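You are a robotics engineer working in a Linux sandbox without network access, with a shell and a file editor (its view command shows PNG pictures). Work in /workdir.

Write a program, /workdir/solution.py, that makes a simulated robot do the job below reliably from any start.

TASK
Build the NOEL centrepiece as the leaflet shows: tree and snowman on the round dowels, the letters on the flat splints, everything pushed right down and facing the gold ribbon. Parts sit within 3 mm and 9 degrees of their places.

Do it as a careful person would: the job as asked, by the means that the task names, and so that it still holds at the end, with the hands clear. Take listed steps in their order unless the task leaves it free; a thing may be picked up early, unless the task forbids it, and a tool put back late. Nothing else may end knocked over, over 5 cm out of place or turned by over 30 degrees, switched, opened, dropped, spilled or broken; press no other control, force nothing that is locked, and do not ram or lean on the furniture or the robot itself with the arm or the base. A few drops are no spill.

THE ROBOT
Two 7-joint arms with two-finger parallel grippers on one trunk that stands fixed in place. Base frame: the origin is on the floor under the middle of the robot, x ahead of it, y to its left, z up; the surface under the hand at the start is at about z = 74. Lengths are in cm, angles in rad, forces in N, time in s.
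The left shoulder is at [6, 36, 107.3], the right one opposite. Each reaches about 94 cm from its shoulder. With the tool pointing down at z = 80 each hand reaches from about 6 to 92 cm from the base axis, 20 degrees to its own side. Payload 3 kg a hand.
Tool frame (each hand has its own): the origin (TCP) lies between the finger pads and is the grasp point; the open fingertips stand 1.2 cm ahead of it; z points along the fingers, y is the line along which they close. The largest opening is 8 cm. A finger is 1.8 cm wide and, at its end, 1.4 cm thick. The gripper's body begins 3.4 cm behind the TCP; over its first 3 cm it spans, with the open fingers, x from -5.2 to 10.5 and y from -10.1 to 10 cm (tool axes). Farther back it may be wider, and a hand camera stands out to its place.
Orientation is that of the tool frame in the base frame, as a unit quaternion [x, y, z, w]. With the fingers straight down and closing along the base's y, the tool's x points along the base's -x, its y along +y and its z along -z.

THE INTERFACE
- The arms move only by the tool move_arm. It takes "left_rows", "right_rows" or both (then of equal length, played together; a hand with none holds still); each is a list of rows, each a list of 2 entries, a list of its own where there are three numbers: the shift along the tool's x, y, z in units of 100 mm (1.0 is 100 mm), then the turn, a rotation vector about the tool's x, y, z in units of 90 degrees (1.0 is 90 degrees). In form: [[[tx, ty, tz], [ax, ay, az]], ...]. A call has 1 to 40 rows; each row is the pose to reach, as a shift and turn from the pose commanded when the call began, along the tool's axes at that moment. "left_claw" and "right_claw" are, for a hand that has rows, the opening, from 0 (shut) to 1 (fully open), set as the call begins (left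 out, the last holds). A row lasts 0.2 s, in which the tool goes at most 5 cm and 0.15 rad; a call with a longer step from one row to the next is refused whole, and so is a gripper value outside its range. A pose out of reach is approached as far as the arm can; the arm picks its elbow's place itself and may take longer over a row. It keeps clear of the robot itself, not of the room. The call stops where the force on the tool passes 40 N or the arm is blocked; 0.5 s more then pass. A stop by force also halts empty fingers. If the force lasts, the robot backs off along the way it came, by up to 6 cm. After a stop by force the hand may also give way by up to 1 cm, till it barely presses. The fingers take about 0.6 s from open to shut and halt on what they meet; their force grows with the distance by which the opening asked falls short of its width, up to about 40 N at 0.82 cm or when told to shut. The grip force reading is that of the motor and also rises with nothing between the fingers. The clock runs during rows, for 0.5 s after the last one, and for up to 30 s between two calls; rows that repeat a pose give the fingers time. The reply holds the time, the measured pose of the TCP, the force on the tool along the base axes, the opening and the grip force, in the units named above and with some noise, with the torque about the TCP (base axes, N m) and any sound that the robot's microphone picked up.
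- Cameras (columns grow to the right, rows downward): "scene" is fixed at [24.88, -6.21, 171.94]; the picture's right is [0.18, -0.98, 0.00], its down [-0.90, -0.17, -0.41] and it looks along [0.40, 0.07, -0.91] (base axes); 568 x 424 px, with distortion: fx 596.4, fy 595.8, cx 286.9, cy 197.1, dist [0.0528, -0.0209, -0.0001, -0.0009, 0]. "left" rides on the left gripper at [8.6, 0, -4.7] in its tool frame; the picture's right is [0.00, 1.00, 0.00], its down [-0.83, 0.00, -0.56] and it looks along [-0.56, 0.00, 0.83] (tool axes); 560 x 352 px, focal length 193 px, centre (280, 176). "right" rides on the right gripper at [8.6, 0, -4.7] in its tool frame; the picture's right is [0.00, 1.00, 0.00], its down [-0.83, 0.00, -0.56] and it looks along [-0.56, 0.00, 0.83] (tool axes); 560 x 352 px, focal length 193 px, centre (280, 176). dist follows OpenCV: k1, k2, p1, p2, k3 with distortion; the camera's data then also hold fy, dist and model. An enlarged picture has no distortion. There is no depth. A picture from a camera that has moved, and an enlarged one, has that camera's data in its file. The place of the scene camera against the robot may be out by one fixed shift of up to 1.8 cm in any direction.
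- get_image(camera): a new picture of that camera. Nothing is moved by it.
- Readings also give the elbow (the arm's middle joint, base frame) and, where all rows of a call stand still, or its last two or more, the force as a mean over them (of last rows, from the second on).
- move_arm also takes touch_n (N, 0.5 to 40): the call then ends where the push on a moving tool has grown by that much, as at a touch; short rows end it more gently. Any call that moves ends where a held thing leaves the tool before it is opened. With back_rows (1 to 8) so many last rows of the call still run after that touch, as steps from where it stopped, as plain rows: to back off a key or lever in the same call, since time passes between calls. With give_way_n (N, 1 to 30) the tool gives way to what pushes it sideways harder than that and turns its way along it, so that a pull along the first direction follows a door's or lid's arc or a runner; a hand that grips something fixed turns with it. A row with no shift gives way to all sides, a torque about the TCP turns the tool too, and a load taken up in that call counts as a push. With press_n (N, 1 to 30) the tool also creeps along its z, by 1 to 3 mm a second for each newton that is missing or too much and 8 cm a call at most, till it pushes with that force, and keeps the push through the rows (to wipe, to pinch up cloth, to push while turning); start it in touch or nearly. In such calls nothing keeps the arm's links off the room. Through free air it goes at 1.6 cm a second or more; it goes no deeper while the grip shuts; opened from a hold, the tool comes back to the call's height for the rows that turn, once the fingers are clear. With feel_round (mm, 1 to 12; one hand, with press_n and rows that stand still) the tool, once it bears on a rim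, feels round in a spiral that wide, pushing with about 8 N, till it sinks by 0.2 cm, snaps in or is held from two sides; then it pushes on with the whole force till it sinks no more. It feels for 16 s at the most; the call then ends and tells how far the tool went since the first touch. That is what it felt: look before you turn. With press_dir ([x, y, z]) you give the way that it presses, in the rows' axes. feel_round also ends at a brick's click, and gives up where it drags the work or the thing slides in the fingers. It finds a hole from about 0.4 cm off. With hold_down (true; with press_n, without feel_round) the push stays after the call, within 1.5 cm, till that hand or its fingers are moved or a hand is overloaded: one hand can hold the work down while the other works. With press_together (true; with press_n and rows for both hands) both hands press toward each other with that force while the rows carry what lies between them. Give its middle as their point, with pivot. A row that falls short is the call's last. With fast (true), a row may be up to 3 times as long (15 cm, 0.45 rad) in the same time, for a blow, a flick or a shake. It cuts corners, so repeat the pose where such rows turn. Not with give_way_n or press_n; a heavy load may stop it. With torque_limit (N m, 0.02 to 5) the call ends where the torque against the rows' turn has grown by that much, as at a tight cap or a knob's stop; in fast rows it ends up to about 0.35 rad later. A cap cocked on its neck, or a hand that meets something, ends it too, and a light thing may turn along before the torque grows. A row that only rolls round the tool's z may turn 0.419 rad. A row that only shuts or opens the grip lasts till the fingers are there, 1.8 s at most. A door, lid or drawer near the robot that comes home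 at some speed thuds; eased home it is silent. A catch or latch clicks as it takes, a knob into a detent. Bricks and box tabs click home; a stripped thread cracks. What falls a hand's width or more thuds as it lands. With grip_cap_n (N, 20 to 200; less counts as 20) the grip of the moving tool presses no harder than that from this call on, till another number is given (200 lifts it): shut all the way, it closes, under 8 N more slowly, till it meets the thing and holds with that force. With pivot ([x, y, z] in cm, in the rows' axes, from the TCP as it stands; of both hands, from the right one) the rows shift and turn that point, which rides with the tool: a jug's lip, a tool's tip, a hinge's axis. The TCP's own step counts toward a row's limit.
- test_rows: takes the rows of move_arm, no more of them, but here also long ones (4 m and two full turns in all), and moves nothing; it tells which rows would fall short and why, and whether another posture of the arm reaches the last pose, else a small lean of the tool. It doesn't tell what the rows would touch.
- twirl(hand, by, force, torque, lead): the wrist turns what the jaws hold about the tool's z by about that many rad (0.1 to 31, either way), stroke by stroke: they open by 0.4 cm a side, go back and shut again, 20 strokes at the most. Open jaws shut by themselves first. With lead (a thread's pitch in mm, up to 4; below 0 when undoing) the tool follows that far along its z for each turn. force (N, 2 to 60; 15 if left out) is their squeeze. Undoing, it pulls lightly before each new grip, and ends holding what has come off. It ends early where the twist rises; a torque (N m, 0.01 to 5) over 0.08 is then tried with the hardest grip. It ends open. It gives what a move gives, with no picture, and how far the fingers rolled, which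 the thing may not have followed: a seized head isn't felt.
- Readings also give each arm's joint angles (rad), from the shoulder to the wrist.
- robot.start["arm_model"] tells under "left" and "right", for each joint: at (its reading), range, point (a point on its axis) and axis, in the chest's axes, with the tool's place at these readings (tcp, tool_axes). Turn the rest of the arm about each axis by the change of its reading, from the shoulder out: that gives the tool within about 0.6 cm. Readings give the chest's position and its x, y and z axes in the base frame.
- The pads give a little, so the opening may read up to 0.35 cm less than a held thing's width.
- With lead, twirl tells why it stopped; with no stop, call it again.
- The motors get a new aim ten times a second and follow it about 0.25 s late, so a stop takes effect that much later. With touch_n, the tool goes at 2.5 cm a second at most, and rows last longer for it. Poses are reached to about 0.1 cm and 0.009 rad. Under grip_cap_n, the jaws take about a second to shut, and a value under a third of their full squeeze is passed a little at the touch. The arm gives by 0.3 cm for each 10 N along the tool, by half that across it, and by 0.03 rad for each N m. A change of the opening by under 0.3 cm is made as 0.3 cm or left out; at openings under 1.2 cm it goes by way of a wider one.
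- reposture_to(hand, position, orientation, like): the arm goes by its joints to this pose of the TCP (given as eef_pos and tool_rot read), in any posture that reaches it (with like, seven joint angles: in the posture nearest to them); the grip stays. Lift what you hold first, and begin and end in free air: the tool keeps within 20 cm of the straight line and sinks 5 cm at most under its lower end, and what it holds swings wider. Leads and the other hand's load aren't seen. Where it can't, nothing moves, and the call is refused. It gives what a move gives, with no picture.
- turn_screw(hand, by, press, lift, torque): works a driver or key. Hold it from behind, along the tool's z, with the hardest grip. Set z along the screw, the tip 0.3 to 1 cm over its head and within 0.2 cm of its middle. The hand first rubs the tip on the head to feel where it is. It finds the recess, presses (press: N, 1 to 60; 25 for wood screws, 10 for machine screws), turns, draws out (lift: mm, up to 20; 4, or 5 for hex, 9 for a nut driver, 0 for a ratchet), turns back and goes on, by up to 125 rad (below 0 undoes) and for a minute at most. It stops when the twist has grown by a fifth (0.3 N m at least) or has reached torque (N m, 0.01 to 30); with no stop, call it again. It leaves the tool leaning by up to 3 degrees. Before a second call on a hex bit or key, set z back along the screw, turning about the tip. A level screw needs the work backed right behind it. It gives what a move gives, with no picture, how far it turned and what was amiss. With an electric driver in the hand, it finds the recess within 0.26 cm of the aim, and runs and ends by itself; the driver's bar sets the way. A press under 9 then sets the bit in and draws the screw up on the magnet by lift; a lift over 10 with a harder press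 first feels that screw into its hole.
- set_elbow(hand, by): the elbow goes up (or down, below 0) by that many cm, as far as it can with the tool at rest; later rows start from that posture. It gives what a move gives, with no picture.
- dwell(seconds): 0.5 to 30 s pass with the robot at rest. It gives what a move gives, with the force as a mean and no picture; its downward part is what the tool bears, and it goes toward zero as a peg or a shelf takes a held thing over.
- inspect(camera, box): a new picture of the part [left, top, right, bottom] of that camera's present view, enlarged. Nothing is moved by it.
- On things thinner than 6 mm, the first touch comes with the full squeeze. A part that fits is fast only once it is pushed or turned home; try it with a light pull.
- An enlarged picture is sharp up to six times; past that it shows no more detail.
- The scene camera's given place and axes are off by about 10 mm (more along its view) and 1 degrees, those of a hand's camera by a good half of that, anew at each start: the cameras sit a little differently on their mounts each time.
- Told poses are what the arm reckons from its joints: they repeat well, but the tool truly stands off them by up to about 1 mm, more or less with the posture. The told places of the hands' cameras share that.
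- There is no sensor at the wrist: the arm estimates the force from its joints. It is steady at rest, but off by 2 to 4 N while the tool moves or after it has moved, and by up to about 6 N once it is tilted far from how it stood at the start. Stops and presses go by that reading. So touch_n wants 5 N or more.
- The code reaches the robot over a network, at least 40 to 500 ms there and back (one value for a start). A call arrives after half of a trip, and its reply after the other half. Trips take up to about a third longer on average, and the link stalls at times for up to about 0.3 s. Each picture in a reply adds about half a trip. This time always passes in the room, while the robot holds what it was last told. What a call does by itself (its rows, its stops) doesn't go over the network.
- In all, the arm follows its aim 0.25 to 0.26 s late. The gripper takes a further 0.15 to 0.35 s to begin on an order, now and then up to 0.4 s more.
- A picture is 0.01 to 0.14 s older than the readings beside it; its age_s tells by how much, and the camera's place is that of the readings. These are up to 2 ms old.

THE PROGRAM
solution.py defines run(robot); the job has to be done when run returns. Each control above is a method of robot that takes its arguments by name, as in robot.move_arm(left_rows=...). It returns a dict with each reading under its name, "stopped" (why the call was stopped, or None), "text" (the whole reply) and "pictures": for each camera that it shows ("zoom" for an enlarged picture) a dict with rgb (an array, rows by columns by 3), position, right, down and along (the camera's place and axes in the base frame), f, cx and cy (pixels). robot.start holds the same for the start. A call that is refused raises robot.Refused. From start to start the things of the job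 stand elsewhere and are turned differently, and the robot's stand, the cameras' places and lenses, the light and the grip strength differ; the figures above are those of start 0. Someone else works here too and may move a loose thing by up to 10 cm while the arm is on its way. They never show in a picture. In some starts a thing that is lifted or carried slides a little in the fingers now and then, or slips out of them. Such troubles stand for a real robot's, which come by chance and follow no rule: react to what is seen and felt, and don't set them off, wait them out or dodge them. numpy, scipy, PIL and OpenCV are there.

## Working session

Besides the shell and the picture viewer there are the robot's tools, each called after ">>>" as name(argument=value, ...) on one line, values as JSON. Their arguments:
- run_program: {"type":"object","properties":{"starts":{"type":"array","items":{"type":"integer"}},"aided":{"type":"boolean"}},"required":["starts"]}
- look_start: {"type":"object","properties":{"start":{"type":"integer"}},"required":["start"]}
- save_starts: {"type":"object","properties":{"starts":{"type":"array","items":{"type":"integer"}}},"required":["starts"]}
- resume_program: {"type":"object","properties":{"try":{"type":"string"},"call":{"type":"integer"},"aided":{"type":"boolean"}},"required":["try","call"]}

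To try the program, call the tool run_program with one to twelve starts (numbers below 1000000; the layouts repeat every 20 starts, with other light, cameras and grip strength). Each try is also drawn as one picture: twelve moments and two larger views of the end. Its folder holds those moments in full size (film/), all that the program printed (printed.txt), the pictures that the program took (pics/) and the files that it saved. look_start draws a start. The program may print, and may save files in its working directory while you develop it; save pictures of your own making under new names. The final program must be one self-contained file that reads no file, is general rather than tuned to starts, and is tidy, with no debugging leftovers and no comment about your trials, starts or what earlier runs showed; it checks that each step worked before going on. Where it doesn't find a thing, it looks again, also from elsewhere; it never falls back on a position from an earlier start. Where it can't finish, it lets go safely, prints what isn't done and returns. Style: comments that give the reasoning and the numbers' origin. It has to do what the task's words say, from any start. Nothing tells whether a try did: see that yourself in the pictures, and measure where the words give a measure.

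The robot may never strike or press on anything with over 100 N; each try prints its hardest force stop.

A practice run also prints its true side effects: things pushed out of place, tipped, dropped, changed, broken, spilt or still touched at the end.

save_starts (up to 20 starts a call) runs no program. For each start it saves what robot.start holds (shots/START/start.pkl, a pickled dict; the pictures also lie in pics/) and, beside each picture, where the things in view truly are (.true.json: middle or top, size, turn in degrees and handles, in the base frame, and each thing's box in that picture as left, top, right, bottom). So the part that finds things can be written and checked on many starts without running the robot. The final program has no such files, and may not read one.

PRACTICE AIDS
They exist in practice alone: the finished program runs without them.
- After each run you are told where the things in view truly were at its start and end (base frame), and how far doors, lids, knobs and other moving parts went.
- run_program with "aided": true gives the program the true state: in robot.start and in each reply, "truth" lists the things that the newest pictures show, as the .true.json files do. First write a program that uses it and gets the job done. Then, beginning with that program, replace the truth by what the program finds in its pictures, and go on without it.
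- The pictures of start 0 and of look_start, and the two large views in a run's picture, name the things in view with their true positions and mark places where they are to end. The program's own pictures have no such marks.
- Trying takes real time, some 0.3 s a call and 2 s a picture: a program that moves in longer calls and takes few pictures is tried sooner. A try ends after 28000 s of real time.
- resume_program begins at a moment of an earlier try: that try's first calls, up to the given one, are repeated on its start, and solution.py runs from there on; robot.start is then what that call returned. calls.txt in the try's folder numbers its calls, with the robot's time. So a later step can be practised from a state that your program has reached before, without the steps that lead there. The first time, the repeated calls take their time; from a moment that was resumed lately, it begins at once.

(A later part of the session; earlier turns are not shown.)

View /tmp/m1.png

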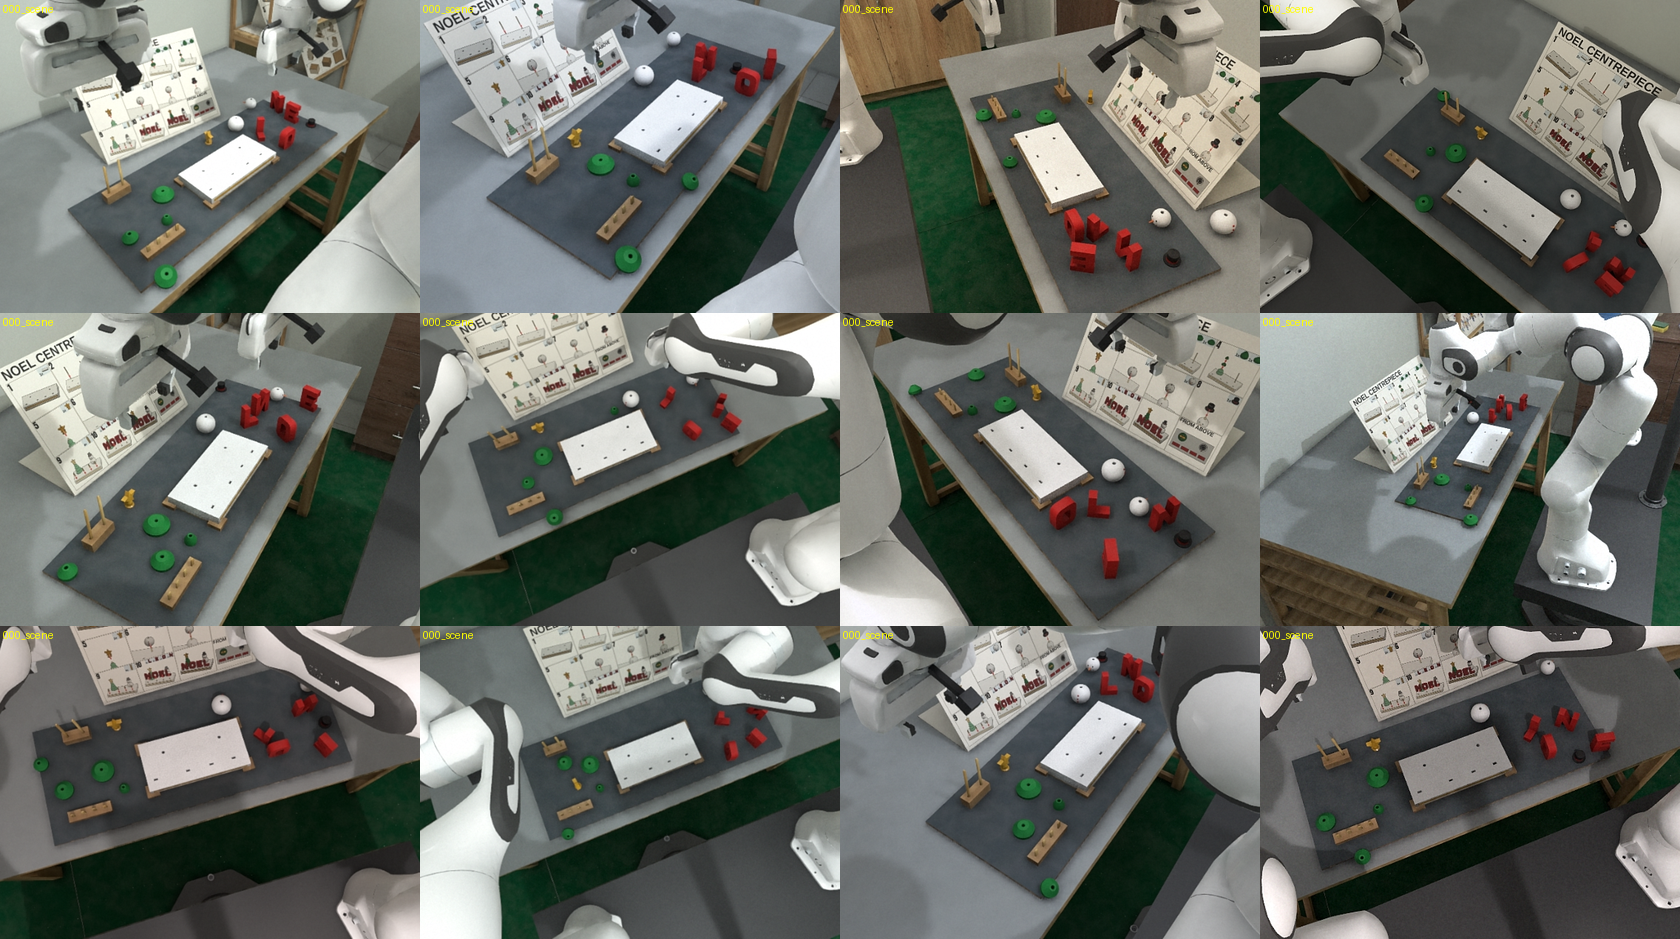

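```bash
mkdir -p /workdir/dev/src; cd /workdir/dev; cat > build.sh <<'EOF'
#!/bin/bash
# build.sh [hook.py ...]: concatenates the sources (and dev hooks) into solution.py
cd /workdir/dev
python3 - "$@" <<'PY'
import sys,glob
parts=[open(f).read().strip('\n') for f in sorted(glob.glob('src/*.py'))+sys.argv[1:]]
open('/workdir/solution.py','w').write('\n\n\n'.join(parts)+'\n')
PY
python3 -m py_compile /workdir/solution.py
EOF
chmod +x build.sh
cat > src/a_head.py <<'EOF'
"""Builds the NOEL centrepiece in the leaflet's order."""
import itertools

import cv2
import numpy as np
from scipy import ndimage
from scipy.optimize import least_squares
from scipy.spatial import ConvexHull
from scipy.spatial.transform import Rotation

# ---------------------------------------------------------------- geometry
# Lengths are in cm. A pose is a 4 x 4 matrix.

EX, EY, EZ = np.eye(3)


def unit(v):
    return np.asarray(v, float) / max(np.linalg.norm(v), 1e-12)


def turn(rotvec):
    return Rotation.from_rotvec(np.asarray(rotvec, float)).as_matrix()


def rotvec_of(matrix):
    return Rotation.from_matrix(matrix[:3, :3]).as_rotvec()


def pose(place=(0, 0, 0), axes=None):
    result = np.eye(4)
    result[:3, 3] = place
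    if axes is not None:
        result[:3, :3] = axes
    return result


def inverse(p):
    return pose(-p[:3, :3].T @ p[:3, 3], p[:3, :3].T)


def apply(p, points):
    return np.asarray(points, float) @ p[:3, :3].T + p[:3, 3]


def shifted(p, shift):
    return pose(p[:3, 3] + np.asarray(shift, float), p[:3, :3])


def wrap(angle):
    return (angle + np.pi) % (2 * np.pi) - np.pi


def swing(a, b):
    """The shortest turn, as a rotation vector, that takes direction a to direction b."""
    axis = np.cross(a, b)
    if np.linalg.norm(axis) < 1e-9:
        axis = np.cross(a, EX if abs(a[0]) < 0.9 else EY) * 1e-9
    return unit(axis) * np.arctan2(np.linalg.norm(axis), np.dot(a, b))


def tilt_of(p):
    """How far a part's own z leans from upright."""
    return np.arccos(np.clip(p[2, 2], -1, 1))


def yaw_of(p):
    """A part's turn about the vertical, once its lean is taken out."""
    upright = turn(swing(p[:3, 2], EZ)) @ p[:3, :3]
    return np.arctan2(upright[1, 0], upright[0, 0])


def gap(a, b):
    """The distance and the angle between two poses."""
    return np.linalg.norm(a[:3, 3] - b[:3, 3]), np.linalg.norm(rotvec_of(a[:3, :3] @ b[:3, :3].T))
EOF
cat > src/d_arm.py <<'EOF'
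# ---------------------------------------------------------------- the arms

DOWN = np.diag([-1.0, 1.0, -1.0])  # fingers straight down, closing along the base's y
# A hand camera in its tool frame, from the robot's data. Columns: right, down, along.
MOUNT = pose((8.58, 0, -4.63), np.array([[0, 1, 0], [-0.8268, 0, -0.5625], [-0.5625, 0, 0.8268]]).T)
CAMERA_F, CAMERA_SIZE = 193.4, (560, 352)
FULL_OPENING = 8.0


def tool_pose(place, yaw=0.0, lean=(0, 0, 0)):
    """The tool pointing down, turned by yaw about the vertical, then leaned by a rotation vector."""
    return pose(place, turn(lean) @ turn(EZ * yaw) @ DOWN)


def yaw_and_lean(tool):
    lean = swing(-EZ, tool[:3, 2])
    flat = turn(-lean) @ tool[:3, :3] @ DOWN
    return np.arctan2(flat[1, 0], flat[0, 0]), lean


class Arm:
    """One arm with its camera. Rows are relative to the commanded pose, which no reading
    gives, so that pose is tracked here."""

    def __init__(self, robot, name, others):
        self.robot, self.name, self.others = robot, name, others
        self.side = 1 if name == "left" else -1
        self.shoulder = np.array([6.0, 36.0 * self.side, 107.3])
        self.mount = MOUNT  # the true one, once calibrated
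        self.gains = np.ones(3)
        self.read(robot.start)
        self.aim = self.measured

    def read(self, reply):
        name = self.name
        self.measured = pose(reply[name + "_eef_pos"], Rotation.from_quat(reply[name + "_tool_rot"]).as_matrix())
        self.force = np.array(reply[name + "_contact_force"])
        self.width = reply[name + "_gripper_width"]
        self.squeeze = reply[name + "_grasp_force"]
        self.joints = np.array(reply[name + "_joint angles"])

    def wrist_yaw(self, tool):
        """The tool's yaw, unwrapped to what the last joint can reach, and the margin to that
        joint's stops. The joint reads about the yaw less the bearing from the shoulder, and
        runs from -3.65 to 2.08 rad (mirrored in the two arms)."""
        away = tool[:3, 3] - self.shoulder
        middle = np.arctan2(away[1], away[0]) - self.side * 0.785
        off = wrap(yaw_and_lean(tool)[0] - middle)
        return middle + off, 2.86 - abs(off)

    def between(self, a, b, step=4.0, turn_step=0.13):
        """Poses from a (left out) to b, turning the way round that the wrist allows."""
        yaw_a, yaw_b = self.wrist_yaw(a)[0], self.wrist_yaw(b)[0]
        lean_a, lean_b = yaw_and_lean(a)[1], yaw_and_lean(b)[1]
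        angle = abs(yaw_b - yaw_a) + np.linalg.norm(lean_b - lean_a)
        count = int(np.ceil(max(gap(a, b)[0] / step, angle / turn_step, 1e-6)))
        return [tool_pose(a[:3, 3] + s * (b[:3, 3] - a[:3, 3]), yaw_a + s * (yaw_b - yaw_a),
                          lean_a + s * (lean_b - lean_a)) for s in np.arange(1, count + 1) / count]

    def rows(self, poses):
        back = inverse(self.aim)
        return [[list((back @ p)[:3, 3] / 10), list(rotvec_of(back @ p) / (np.pi / 2))] for p in poses]

    def play(self, poses, opening=None, pressing=False, **options):
        """One call through the poses. Returns why it stopped, or None."""
        options[self.name + "_rows"] = self.rows(poses)
        if opening is not None:
            options[self.name + "_claw"] = float(np.clip(opening / FULL_OPENING, 0, 1))
        reply = self.reply = self.robot.move_arm(**options)
        why = reply["stopped"]
        for arm in self.others:
            arm.read(reply)
            if arm is not self and (why or gap(arm.aim, arm.measured)[0] > 0.4):
                arm.aim = arm.measured
        distance, angle = gap(poses[-1], self.measured)
        if why:
            self.aim = self.measured
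        elif pressing:
            self.aim = poses[-1]
        elif distance > 0.4 or angle > 0.04:
            self.aim, why = self.measured, "fell short"
        else:
            # In free air the reading scatters 0.3 mm round the commanded pose: lean on it a little.
            self.aim = pose(0.8 * poses[-1][:3, 3] + 0.2 * self.measured[:3, 3],
                            turn(0.2 * rotvec_of(self.measured @ inverse(poses[-1]))) @ poses[-1][:3, :3])
        return why

    def move(self, *goals, step=4.0, settle=0, **options):
        """Moves along straight lines through the goals. Returns why it stopped, or None."""
        poses = []
        for goal in goals:
            poses += self.between(poses[-1] if poses else self.aim, goal, step)
        poses += poses[-1:] * settle
        while poses:
            # A row's turn is a rotation vector from the call's first pose: keep it under half a turn.
            count = next((i for i, p in enumerate(poses[:40]) if gap(self.aim, p)[1] > 2.8), 40)
            why = self.play(poses[:count], **options)
            if why:
                return why
            poses = poses[count:]
        return None

    def camera(self, tool=None):
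        return (self.measured if tool is None else tool) @ self.mount

    def picture(self, points=None):
        """A picture, enlarged to the given points if there are any."""
        if points is None:
            data = self.robot.get_image(camera=self.name)["pictures"][self.name]
        else:
            seen = apply(inverse(self.camera()), points)
            size = np.array(CAMERA_SIZE, float)
            pixels = np.clip(CAMERA_F * seen[:, :2] / np.maximum(seen[:, 2:], 1) + size / 2, 0, size)
            low, high = pixels.min(0), pixels.max(0)
            half = size / 2 * np.clip(((high - low) / size).max(), 1 / 6, 1)  # sharp up to six times
            middle = np.clip((low + high) / 2, half, size - half)
            box = [int(round(v)) for v in (*(middle - half), *(middle + half))]
            data = self.robot.inspect(camera=self.name, box=box)["pictures"]["zoom"]
        return View(data, self)
EOF
cat > src/c_view.py <<'EOF'
# ---------------------------------------------------------------- pictures


class View:
    """A hand camera's picture with the camera's pose."""

    def __init__(self, data, arm):
        told = pose(data["position"], np.array([data["right"], data["down"], data["along"]]).T)
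        self.tool = told @ inverse(MOUNT)
        self.camera = self.tool @ arm.mount
        self.f, self.middle = data["f"], np.array([data["cx"], data["cy"]])
        self.rgb = data["rgb"]
        self.height, self.width = self.rgb.shape[:2]
        self.opening, self.gains = arm.width, arm.gains

    def project(self, points):
        seen = (np.asarray(points) - self.camera[:3, 3]) @ self.camera[:3, :3]
        return self.f * seen[..., :2] / np.maximum(seen[..., 2:], 0.5) + self.middle

    def scale(self, point):
        """Pixels per cm at a point."""
        return self.f / max((point - self.camera[:3, 3]) @ self.camera[:3, 2], 0.5)

    def inside(self, pixels, border=1):
        return ((pixels >= border) & (pixels <= (self.width - 1 - border, self.height - 1 - border))).all(-1)


def sample(image, pixels):
    """Bilinear lookup of an array of pixel places."""
    flat = np.asarray(pixels, np.float32).reshape(-1, 2)
    padded = np.pad(flat, ((0, -len(flat) % 1024), (0, 0))).reshape(-1, 1024, 2)
    values = cv2.remap(image, padded, None, cv2.INTER_LINEAR, borderMode=cv2.BORDER_REPLICATE)
    return values.reshape(-1, *image.shape[2:])[:len(flat)].reshape(*pixels.shape[:-1], *image.shape[2:])
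EOF
cat > src/c_xplinth.py <<'EOF'
# ---------------------------------------------------------------- the plinth and the cameras' mounts

# The plinth's frame lies in the middle of its top, x away from the gold ribbon, y to the left.
PLINTH_SIZE = (12.4, 25.6, 2.8)
PLINTH_TOP = 77.7  # a first guess: the table's 74, the board's 0.9 and the plinth's 2.8
HOLES = np.array([[2.5, 7.2, 0], [2.5, -7.2, 0], [-3.7, 10.7, 0], [-3.7, 2.63, 0], [-3.7, -3.4, 0], [-3.7, -9.05, 0]])
BORES = HOLES - (0, 0, 0.12)  # a hole turns dark under its chamfer


def guess_plinth(views):
    """The bright rectangle of the plinth's size that has darker ground on all four sides."""
    cell, best = 0.4, (0, None)
    steps = np.arange(-45, 45, cell)
    grid = np.stack([*np.meshgrid(steps, steps, indexing="ij"), np.zeros((len(steps),) * 2)], -1)
    nx, ny, band = round(PLINTH_SIZE[0] / cell), round(PLINTH_SIZE[1] / cell), 4
    logs = [np.log(v.rgb.min(2).astype(np.float32) + 10) for v in views]
    for yaw in np.radians(np.arange(-88, 90, 4)):
        frame = pose((52, 0, PLINTH_TOP), turn(EZ * yaw))
        score = 0
        for view, image in zip(views, logs):
            pixels = view.project(apply(frame, grid))
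            flat = sample(image, pixels)
            across, along = cv2.blur(flat, (ny - band, band)), cv2.blur(flat, (band, nx - band))
            # The strips outside lie 4 cm out, past the plinth's own white flanks.
            sides = [np.roll(strips, s * (n // 2 - band), axis) - np.roll(strips, s * (n // 2 + 2 * band), axis)
                     for strips, n, axis in ((across, nx, 0), (along, ny, 1)) for s in (1, -1)]
            even = np.sqrt(np.maximum(cv2.blur(flat ** 2, (ny - band, nx - band))
                                      - cv2.blur(flat, (ny - band, nx - band)) ** 2, 0))
            score = score + np.maximum(np.min(sides, 0) + 0.5 * np.mean(sides, 0) - 3 * even, 0) * view.inside(pixels)
        i, j = np.unravel_index(np.argmax(score), score.shape)
        if score[i, j] > best[0]:
            best = score[i, j], pose(apply(frame, grid[i, j]), frame[:3, :3])
    return best[1]


def dark_spots(view, plinth):
    """The middles of the small dark spots on bright ground."""
    grey = view.rgb.astype(np.float32).mean(2)
    scale = view.scale(plinth[:3, 3])
    size = int(1.3 * scale) | 1
    ground = cv2.morphologyEx(cv2.GaussianBlur(grey, (0, 0), 1), cv2.MORPH_CLOSE, np.ones((size, size), np.uint8))
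    ratio = grey / np.maximum(ground, 1)
    labels, _ = ndimage.label(ratio < 0.62)
    weight = np.clip((0.72 - ratio) / 0.2, 0, 1)
    spots = []
    for index, box in enumerate(ndimage.find_objects(labels), 1):
        wide = tuple(slice(max(s.start - 2, 0), s.stop + 2) for s in box)
        spot = labels[wide] == index
        if 0.04 < spot.sum() / scale ** 2 < 1.2:
            row, column = ndimage.center_of_mass(weight[wide] * ndimage.binary_dilation(spot, iterations=2))
            spots.append((column + wide[1].start, row + wide[0].start))
    return np.array(spots).reshape(-1, 2)


def match_holes(view, plinth):
    """The pixels of the plinth's holes (NaN where none is seen): the dark spots that fit the
    pattern best when it is slid by up to 3 cm and turned a little."""
    spots, scale = dark_spots(view, plinth), view.scale(plinth[:3, 3])
    best = 0, np.full((len(BORES), 2), np.nan)
    for yaw in (0, -0.04, 0.04):
        expected = view.project(apply(plinth @ pose(axes=turn(EZ * yaw)), BORES))
        for spot, anchor in itertools.product(spots, expected):
            if np.linalg.norm(spot - anchor) < 3 * scale:
                distance = np.linalg.norm((expected + spot - anchor)[:, None] - spots, axis=2) / scale
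                fit = np.clip(1 - (distance.min(1) / 0.9) ** 2, 0, 1)
                if fit.sum() > best[0]:
                    best = fit.sum(), np.where(fit[:, None] > 0, spots[distance.argmin(1)], np.nan)
    return best[1] if best[0] > 3 else np.full((len(BORES), 2), np.nan)


def calibrate(views, pixels, plinth):
    """The camera's true mount and the plinth's pose that best explain the holes in all views.
    Returns them with the typical miss in cm."""
    def unpack(x):
        return MOUNT @ pose(x[:3], turn(x[3:6])), pose(plinth[:3, 3] + x[6:9], turn(x[9:]) @ plinth[:3, :3])

    def misses(x):
        mount, frame = unpack(x)
        found = []
        for view, seen in zip(views, pixels):
            view.camera = view.tool @ mount
            found.append((view.project(apply(frame, BORES)) - seen) / view.scale(frame[:3, 3]))
        found = np.concatenate(found).ravel()
        return found[np.isfinite(found)]

    def residuals(x):
        # Spreads: 0.2 mm for a hole; the mount's stated error of 6 mm and 0.6 degrees; a level top.
        frame = unpack(x)[1]
        return np.r_[misses(x) / 0.02, x[:3] / 0.5, x[3:6] / 0.012, frame[:2, 2] / 0.003]

    x = least_squares(residuals, np.zeros(12), x_scale=[1, 1, 1, 0.05, 0.05, 0.05] * 2).x
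    x = least_squares(residuals, x, loss="soft_l1", x_scale=[1, 1, 1, 0.05, 0.05, 0.05] * 2).x
    return (*unpack(x), np.percentile(np.abs(misses(x)), 75))
EOF
cat > hook_survey.py <<'EOF'
import pickle
np.set_printoptions(precision=3,suppress=True,linewidth=200)
def viewpoint(target, distance, yaw, pitch=0.0):
    tool = tool_pose((0, 0, 0), yaw, turn(EZ * yaw) @ EY * pitch)
    sight = tool[:3, :3] @ MOUNT[:3, :3] @ unit((0, -0.25, 1))
    return shifted(tool, target - sight * distance - tool[:3, :3] @ MOUNT[:3, 3])
def run(robot):
    arms=[]
    arms+=[Arm(robot,'left',arms),Arm(robot,'right',arms)]
    L,R=arms
    D=dict(over=[],cal={},survey={},truth=[],told={})
    def pack(v): return dict(tool=v.tool,f=v.f,middle=v.middle,rgb=v.rgb,opening=v.opening)
    class Spy:
        def __getattr__(s,k):
            f=getattr(robot,k)
            def g(**kw):
                r=f(**kw)
                if 'truth' in r: D['truth']+=r['truth']
                return r
            return g
    for a in arms: a.robot=Spy()
    views=[]
    for a in arms:
        p=a.aim[:3,3]
        print(a.move(tool_pose((p[0],p[1],112)),tool_pose((36,24*a.side,112)),settle=1),end=' ')
    for a in arms:
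        views.append(a.picture()); D['over'].append(pack(views[-1]))
    plinth=guess_plinth(views)
    print('guess',plinth[:3,3],yaw_of(plinth))
    for a,b in ((L,R),(R,L)):
        b.move(tool_pose((36,44*b.side,112)))
        views=[];pix=[]; D['told'][a.name]=[]
        box=np.array([[x,y,0] for x in(-6.7,6.7) for y in (-13.3,13.3)])
        for d,y,pt in [(26,0,0),(23,-1.3,0),(22,-0.3,0.3),(23,1.2,0),(24,0.3,-0.35)]:
            why=a.move(viewpoint(plinth[:3,3],d,y*a.side,pt),settle=2)
            if why: print(why,a.reply['text'][-300:])
            v=a.picture(apply(plinth,box)); views.append(v); pix.append(match_holes(v,plinth))
            D['told'][a.name].append(inverse(a.measured)@v.tool)
        mount,pl,miss=calibrate(views,pix,plinth)
        print(a.name,[int(np.isfinite(p[:,0]).sum()) for p in pix],pl[:3,3],rotvec_of(pl),'miss %.3f'%miss,(inverse(MOUNT)@mount)[:3,3])
        D['cal'][a.name]=dict(views=[pack(v) for v in views],pix=pix,mount=mount,plinth=pl)
        a.mount=mount; S=D['survey'][a.name]=[]
        c=apply(pl,(4,27*a.side,-1.5))
        a.move(shifted(a.aim,(0,0,8)))
        for y in (1.55,0,-1.55,-3.0):
            why=a.move(viewpoint(c,33,y*a.side),settle=1)
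            if why: print(y,why,a.reply['text'][-300:])
            S.append(pack(a.picture()))
            S.append(pack(a.picture(c+np.array([[x,y,0] for x in (-15,15) for y in (-15,15)]))))
        a.move(tool_pose((36,44*a.side,112)))
    pickle.dump(D,open('survey.pkl','wb'))
EOF
./build.sh hook_survey.py
```

```text
(no output)
```

>>> run_program(starts=[0,7], aided=true)

```text
start 0: the program ran to its end; ended at 88 s after 56 calls; force stops 0; side effects: none; picture: runs/011_start0/film.png
truly, at the start (base frame, cm): round bamboo dowel middle [74.1, 23.9, 80.4], turned -90.0 degrees; round bamboo dowel middle [74.3, 20.1, 80.4], turned -90.0 degrees; flat bamboo splint middle [54.3, 26.8, 76.5], turned -90.0 degrees; flat bamboo splint middle [54.3, 24.2, 76.5], turned -90.0 degrees; flat bamboo splint middle [54.3, 21.6, 76.5], turned -90.0 degrees; flat bamboo splint middle [54.3, 19.0, 76.5], turned -90.0 degrees; largest green tree tier middle [65.8, 14.0, 75.9], turned -90.0 degrees; large green tree tier middle [48.1, 20.3, 75.7], turned 165.0 degrees; small green tree tier middle [68.3, 23.6, 75.9], turned 31.0 degrees; smallest green tree tier middle [60.3, 19.5, 75.9], turned -107.0 degrees; gold tree star middle [74.2, 12.0, 77.1], turned -90.0 degrees; snowman body middle [74.2, -21.5, 77.1], turned -90.0 degrees; snowman head middle [67.8, -34.7, 76.6], turned 95.0 degrees; black snowman hat middle [63.3, -42.0, 75.9], turned 147.0 degrees; red letter n middle [60.4, -30.0, 78.0], turned 110.0 degrees; red letter o middle [56.3, -25.4, 78.0], turned -90.0 degrees
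truly, at the end (base frame, cm): round bamboo dowel middle [74.1, 23.9, 80.4], turned -90.0 degrees; round bamboo dowel middle [74.3, 20.1, 80.4], turned -90.0 degrees; flat bamboo splint middle [54.3, 26.8, 76.5], turned -90.0 degrees; flat bamboo splint middle [54.3, 24.2, 76.5], turned -90.0 degrees; flat bamboo splint middle [54.3, 21.6, 76.5], turned -90.0 degrees; flat bamboo splint middle [54.3, 19.0, 76.5], turned -90.0 degrees; largest green tree tier middle [65.8, 14.0, 75.9], turned -90.0 degrees; large green tree tier middle [48.1, 20.3, 75.7], turned 165.0 degrees; small green tree tier middle [68.3, 23.6, 75.9], turned 31.0 degrees; smallest green tree tier middle [60.3, 19.5, 75.9], turned -107.0 degrees; gold tree star middle [74.2, 12.0, 77.1], turned -90.0 degrees; snowman body middle [74.2, -21.5, 77.1], turned -90.0 degrees; snowman head middle [67.8, -34.7, 76.6], turned 95.0 degrees; black snowman hat middle [63.3, -42.0, 75.9], turned 147.0 degrees; red letter n middle [60.4, -30.0, 78.0], turned 110.0 degrees; red letter o middle [56.3, -25.4, 78.0], turned -90.0 degrees
None None guess [59.859 -5.161 77.7  ] -0.06981317007977318
left [6, 6, 6, 6, 6] [60.949 -4.961 77.599] [ 0.01  -0.    -0.016] miss 0.024 [ 0.455  0.249 -0.147]
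right [6, 6, 6, 6, 6] [60.745 -4.934 77.672] [ 0.004 -0.     0.005] miss 0.030 [-0.243  0.143 -0.013]

start 7: the program ran to its end; ended at 86 s after 56 calls; force stops 0; side effects: none; picture: runs/011_start7/film.png
truly, at the start (base frame, cm): round bamboo dowel middle [54.1, 23.9, 80.4], turned -90.0 degrees; round bamboo dowel middle [54.1, 20.0, 80.4], turned -90.0 degrees; largest green tree tier middle [45.8, 14.0, 75.9], turned -90.0 degrees; large green tree tier middle [41.7, 25.4, 75.9], turned 173.0 degrees; small green tree tier middle [32.7, 34.2, 75.5], turned -129.0 degrees; smallest green tree tier middle [37.6, 16.3, 75.9], turned 170.0 degrees; gold tree star middle [54.2, 12.0, 77.1], turned -90.0 degrees; snowman body middle [66.1, -31.5, 76.2], turned -68.0 degrees; snowman head middle [53.7, -29.5, 76.6], turned -90.0 degrees; black snowman hat middle [35.1, -33.6, 75.9], turned -22.0 degrees; red letter n middle [47.4, -38.6, 78.0], turned 26.0 degrees; red letter o middle [36.3, -25.3, 78.0], turned -90.0 degrees; red letter e middle [38.4, -40.9, 78.0], turned 159.0 degrees; red letter l middle [46.0, -26.7, 78.0], turned 88.0 degrees; white foam plinth middle [40.8, -5.0, 76.3], turned -90.0 degrees; centrepiece work board middle [43.8, -5.0, 75.6], turned -90.0 degrees
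truly, at the end (base frame, cm): round bamboo dowel middle [54.1, 23.9, 80.4], turned -90.0 degrees; round bamboo dowel middle [54.1, 20.0, 80.4], turned -90.0 degrees; largest green tree tier middle [45.8, 14.0, 75.9], turned -90.0 degrees; large green tree tier middle [41.7, 25.4, 75.9], turned 173.0 degrees; small green tree tier middle [32.7, 34.2, 75.5], turned -129.0 degrees; smallest green tree tier middle [37.6, 16.3, 75.9], turned 170.0 degrees; gold tree star middle [54.2, 12.0, 77.1], turned -90.0 degrees; snowman body middle [66.1, -31.5, 76.2], turned -68.0 degrees; snowman head middle [53.7, -29.5, 76.6], turned -90.0 degrees; black snowman hat middle [35.1, -33.6, 75.9], turned -22.0 degrees; red letter n middle [47.4, -38.6, 78.0], turned 26.0 degrees; red letter o middle [36.3, -25.3, 78.0], turned -90.0 degrees; red letter e middle [38.4, -40.9, 78.0], turned 159.0 degrees; red letter l middle [46.0, -26.7, 78.0], turned 88.0 degrees
None None guess [39.88  -4.165 77.7  ] -0.06981317007977318
left [6, 6, 6, 5, 6] [40.859 -5.036 77.581] [ 0.    -0.001 -0.003] miss 0.028 [-0.116  0.873  0.32 ]
right [6, 0, 0, 6, 6] [40.917 -5.09  77.677] [0.002 0.002 0.005] miss 0.035 [ 0.831 -0.206  1.679]
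```

```bash
cd /workdir/dev; python3 - <<'EOF'
s=open('src/c_xplinth.py').read()
a=s.index('def match_holes'); b=s.index('def calibrate')
s=s[:a]+'''def match_holes(view, plinth):
    """The pixels of the plinth's holes (NaN where none is seen) and how well they fit: the dark
    spots that match the pattern best when it is slid by up to 4 cm, turned and scaled a little."""
    spots, scale = dark_spots(view, plinth) @ (1, 1j), view.scale(plinth[:3, 3])
    expected = view.project(apply(plinth, BORES)) @ (1, 1j)
    near = [spots[abs(spots - e) < 4 * scale] for e in expected]
    best = 3.0, np.full(len(BORES), complex(np.nan, np.nan))
    for i, j in itertools.combinations(range(len(BORES)), 2):
        for a, b in itertools.product(near[i], near[j]):
            factor = (b - a) / (expected[j] - expected[i])
            if abs(factor - 1) < 0.2:
                distance = abs((a + factor * (expected - expected[i]))[:, None] - spots) / scale
                fit = np.clip(1 - (distance.min(1) / 0.8) ** 2, 0, 1)
                if fit.sum() > best[0]:
                    best = fit.sum(), np.where(fit > 0, spots[distance.argmin(1)], complex(np.nan, np.nan))
    return np.c_[best[1].real, best[1].imag], best[0]


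'''+s[b:]
s=s.replace("x[:3] / 0.5,","x[:3] / (0.5, 0.5, 1.0),")
open('src/c_xplinth.py','w').write(s)
s=open('hook_survey.py').read()
s=s.replace("for d,y,pt in [(26,0,0),(23,-1.3,0),(22,-0.3,0.3),(23,1.2,0),(24,0.3,-0.35)]:\n            why=a.move(viewpoint(plinth[:3,3],d,y*a.side,pt),settle=2)",
"for x,yy,h,y,pt in [(-8,9,17,0,0),(0,5,17,1.2,0),(3,0,16,0,0.3),(3,-3,17,-1.3,0),(-1,-9,16,-0.2,0),(-7,0,16,0,-0.35)]:\n            why=a.move(tool_pose(apply(plinth,(x,yy*a.side,h)),y*a.side,EY*pt),settle=2)")
s=s.replace("match_holes(v,plinth))","match_holes(v,plinth)[0])")
open('hook_survey.py','w').write(s)
EOF
./build.sh hook_survey.py
```

```text
(no output)
```

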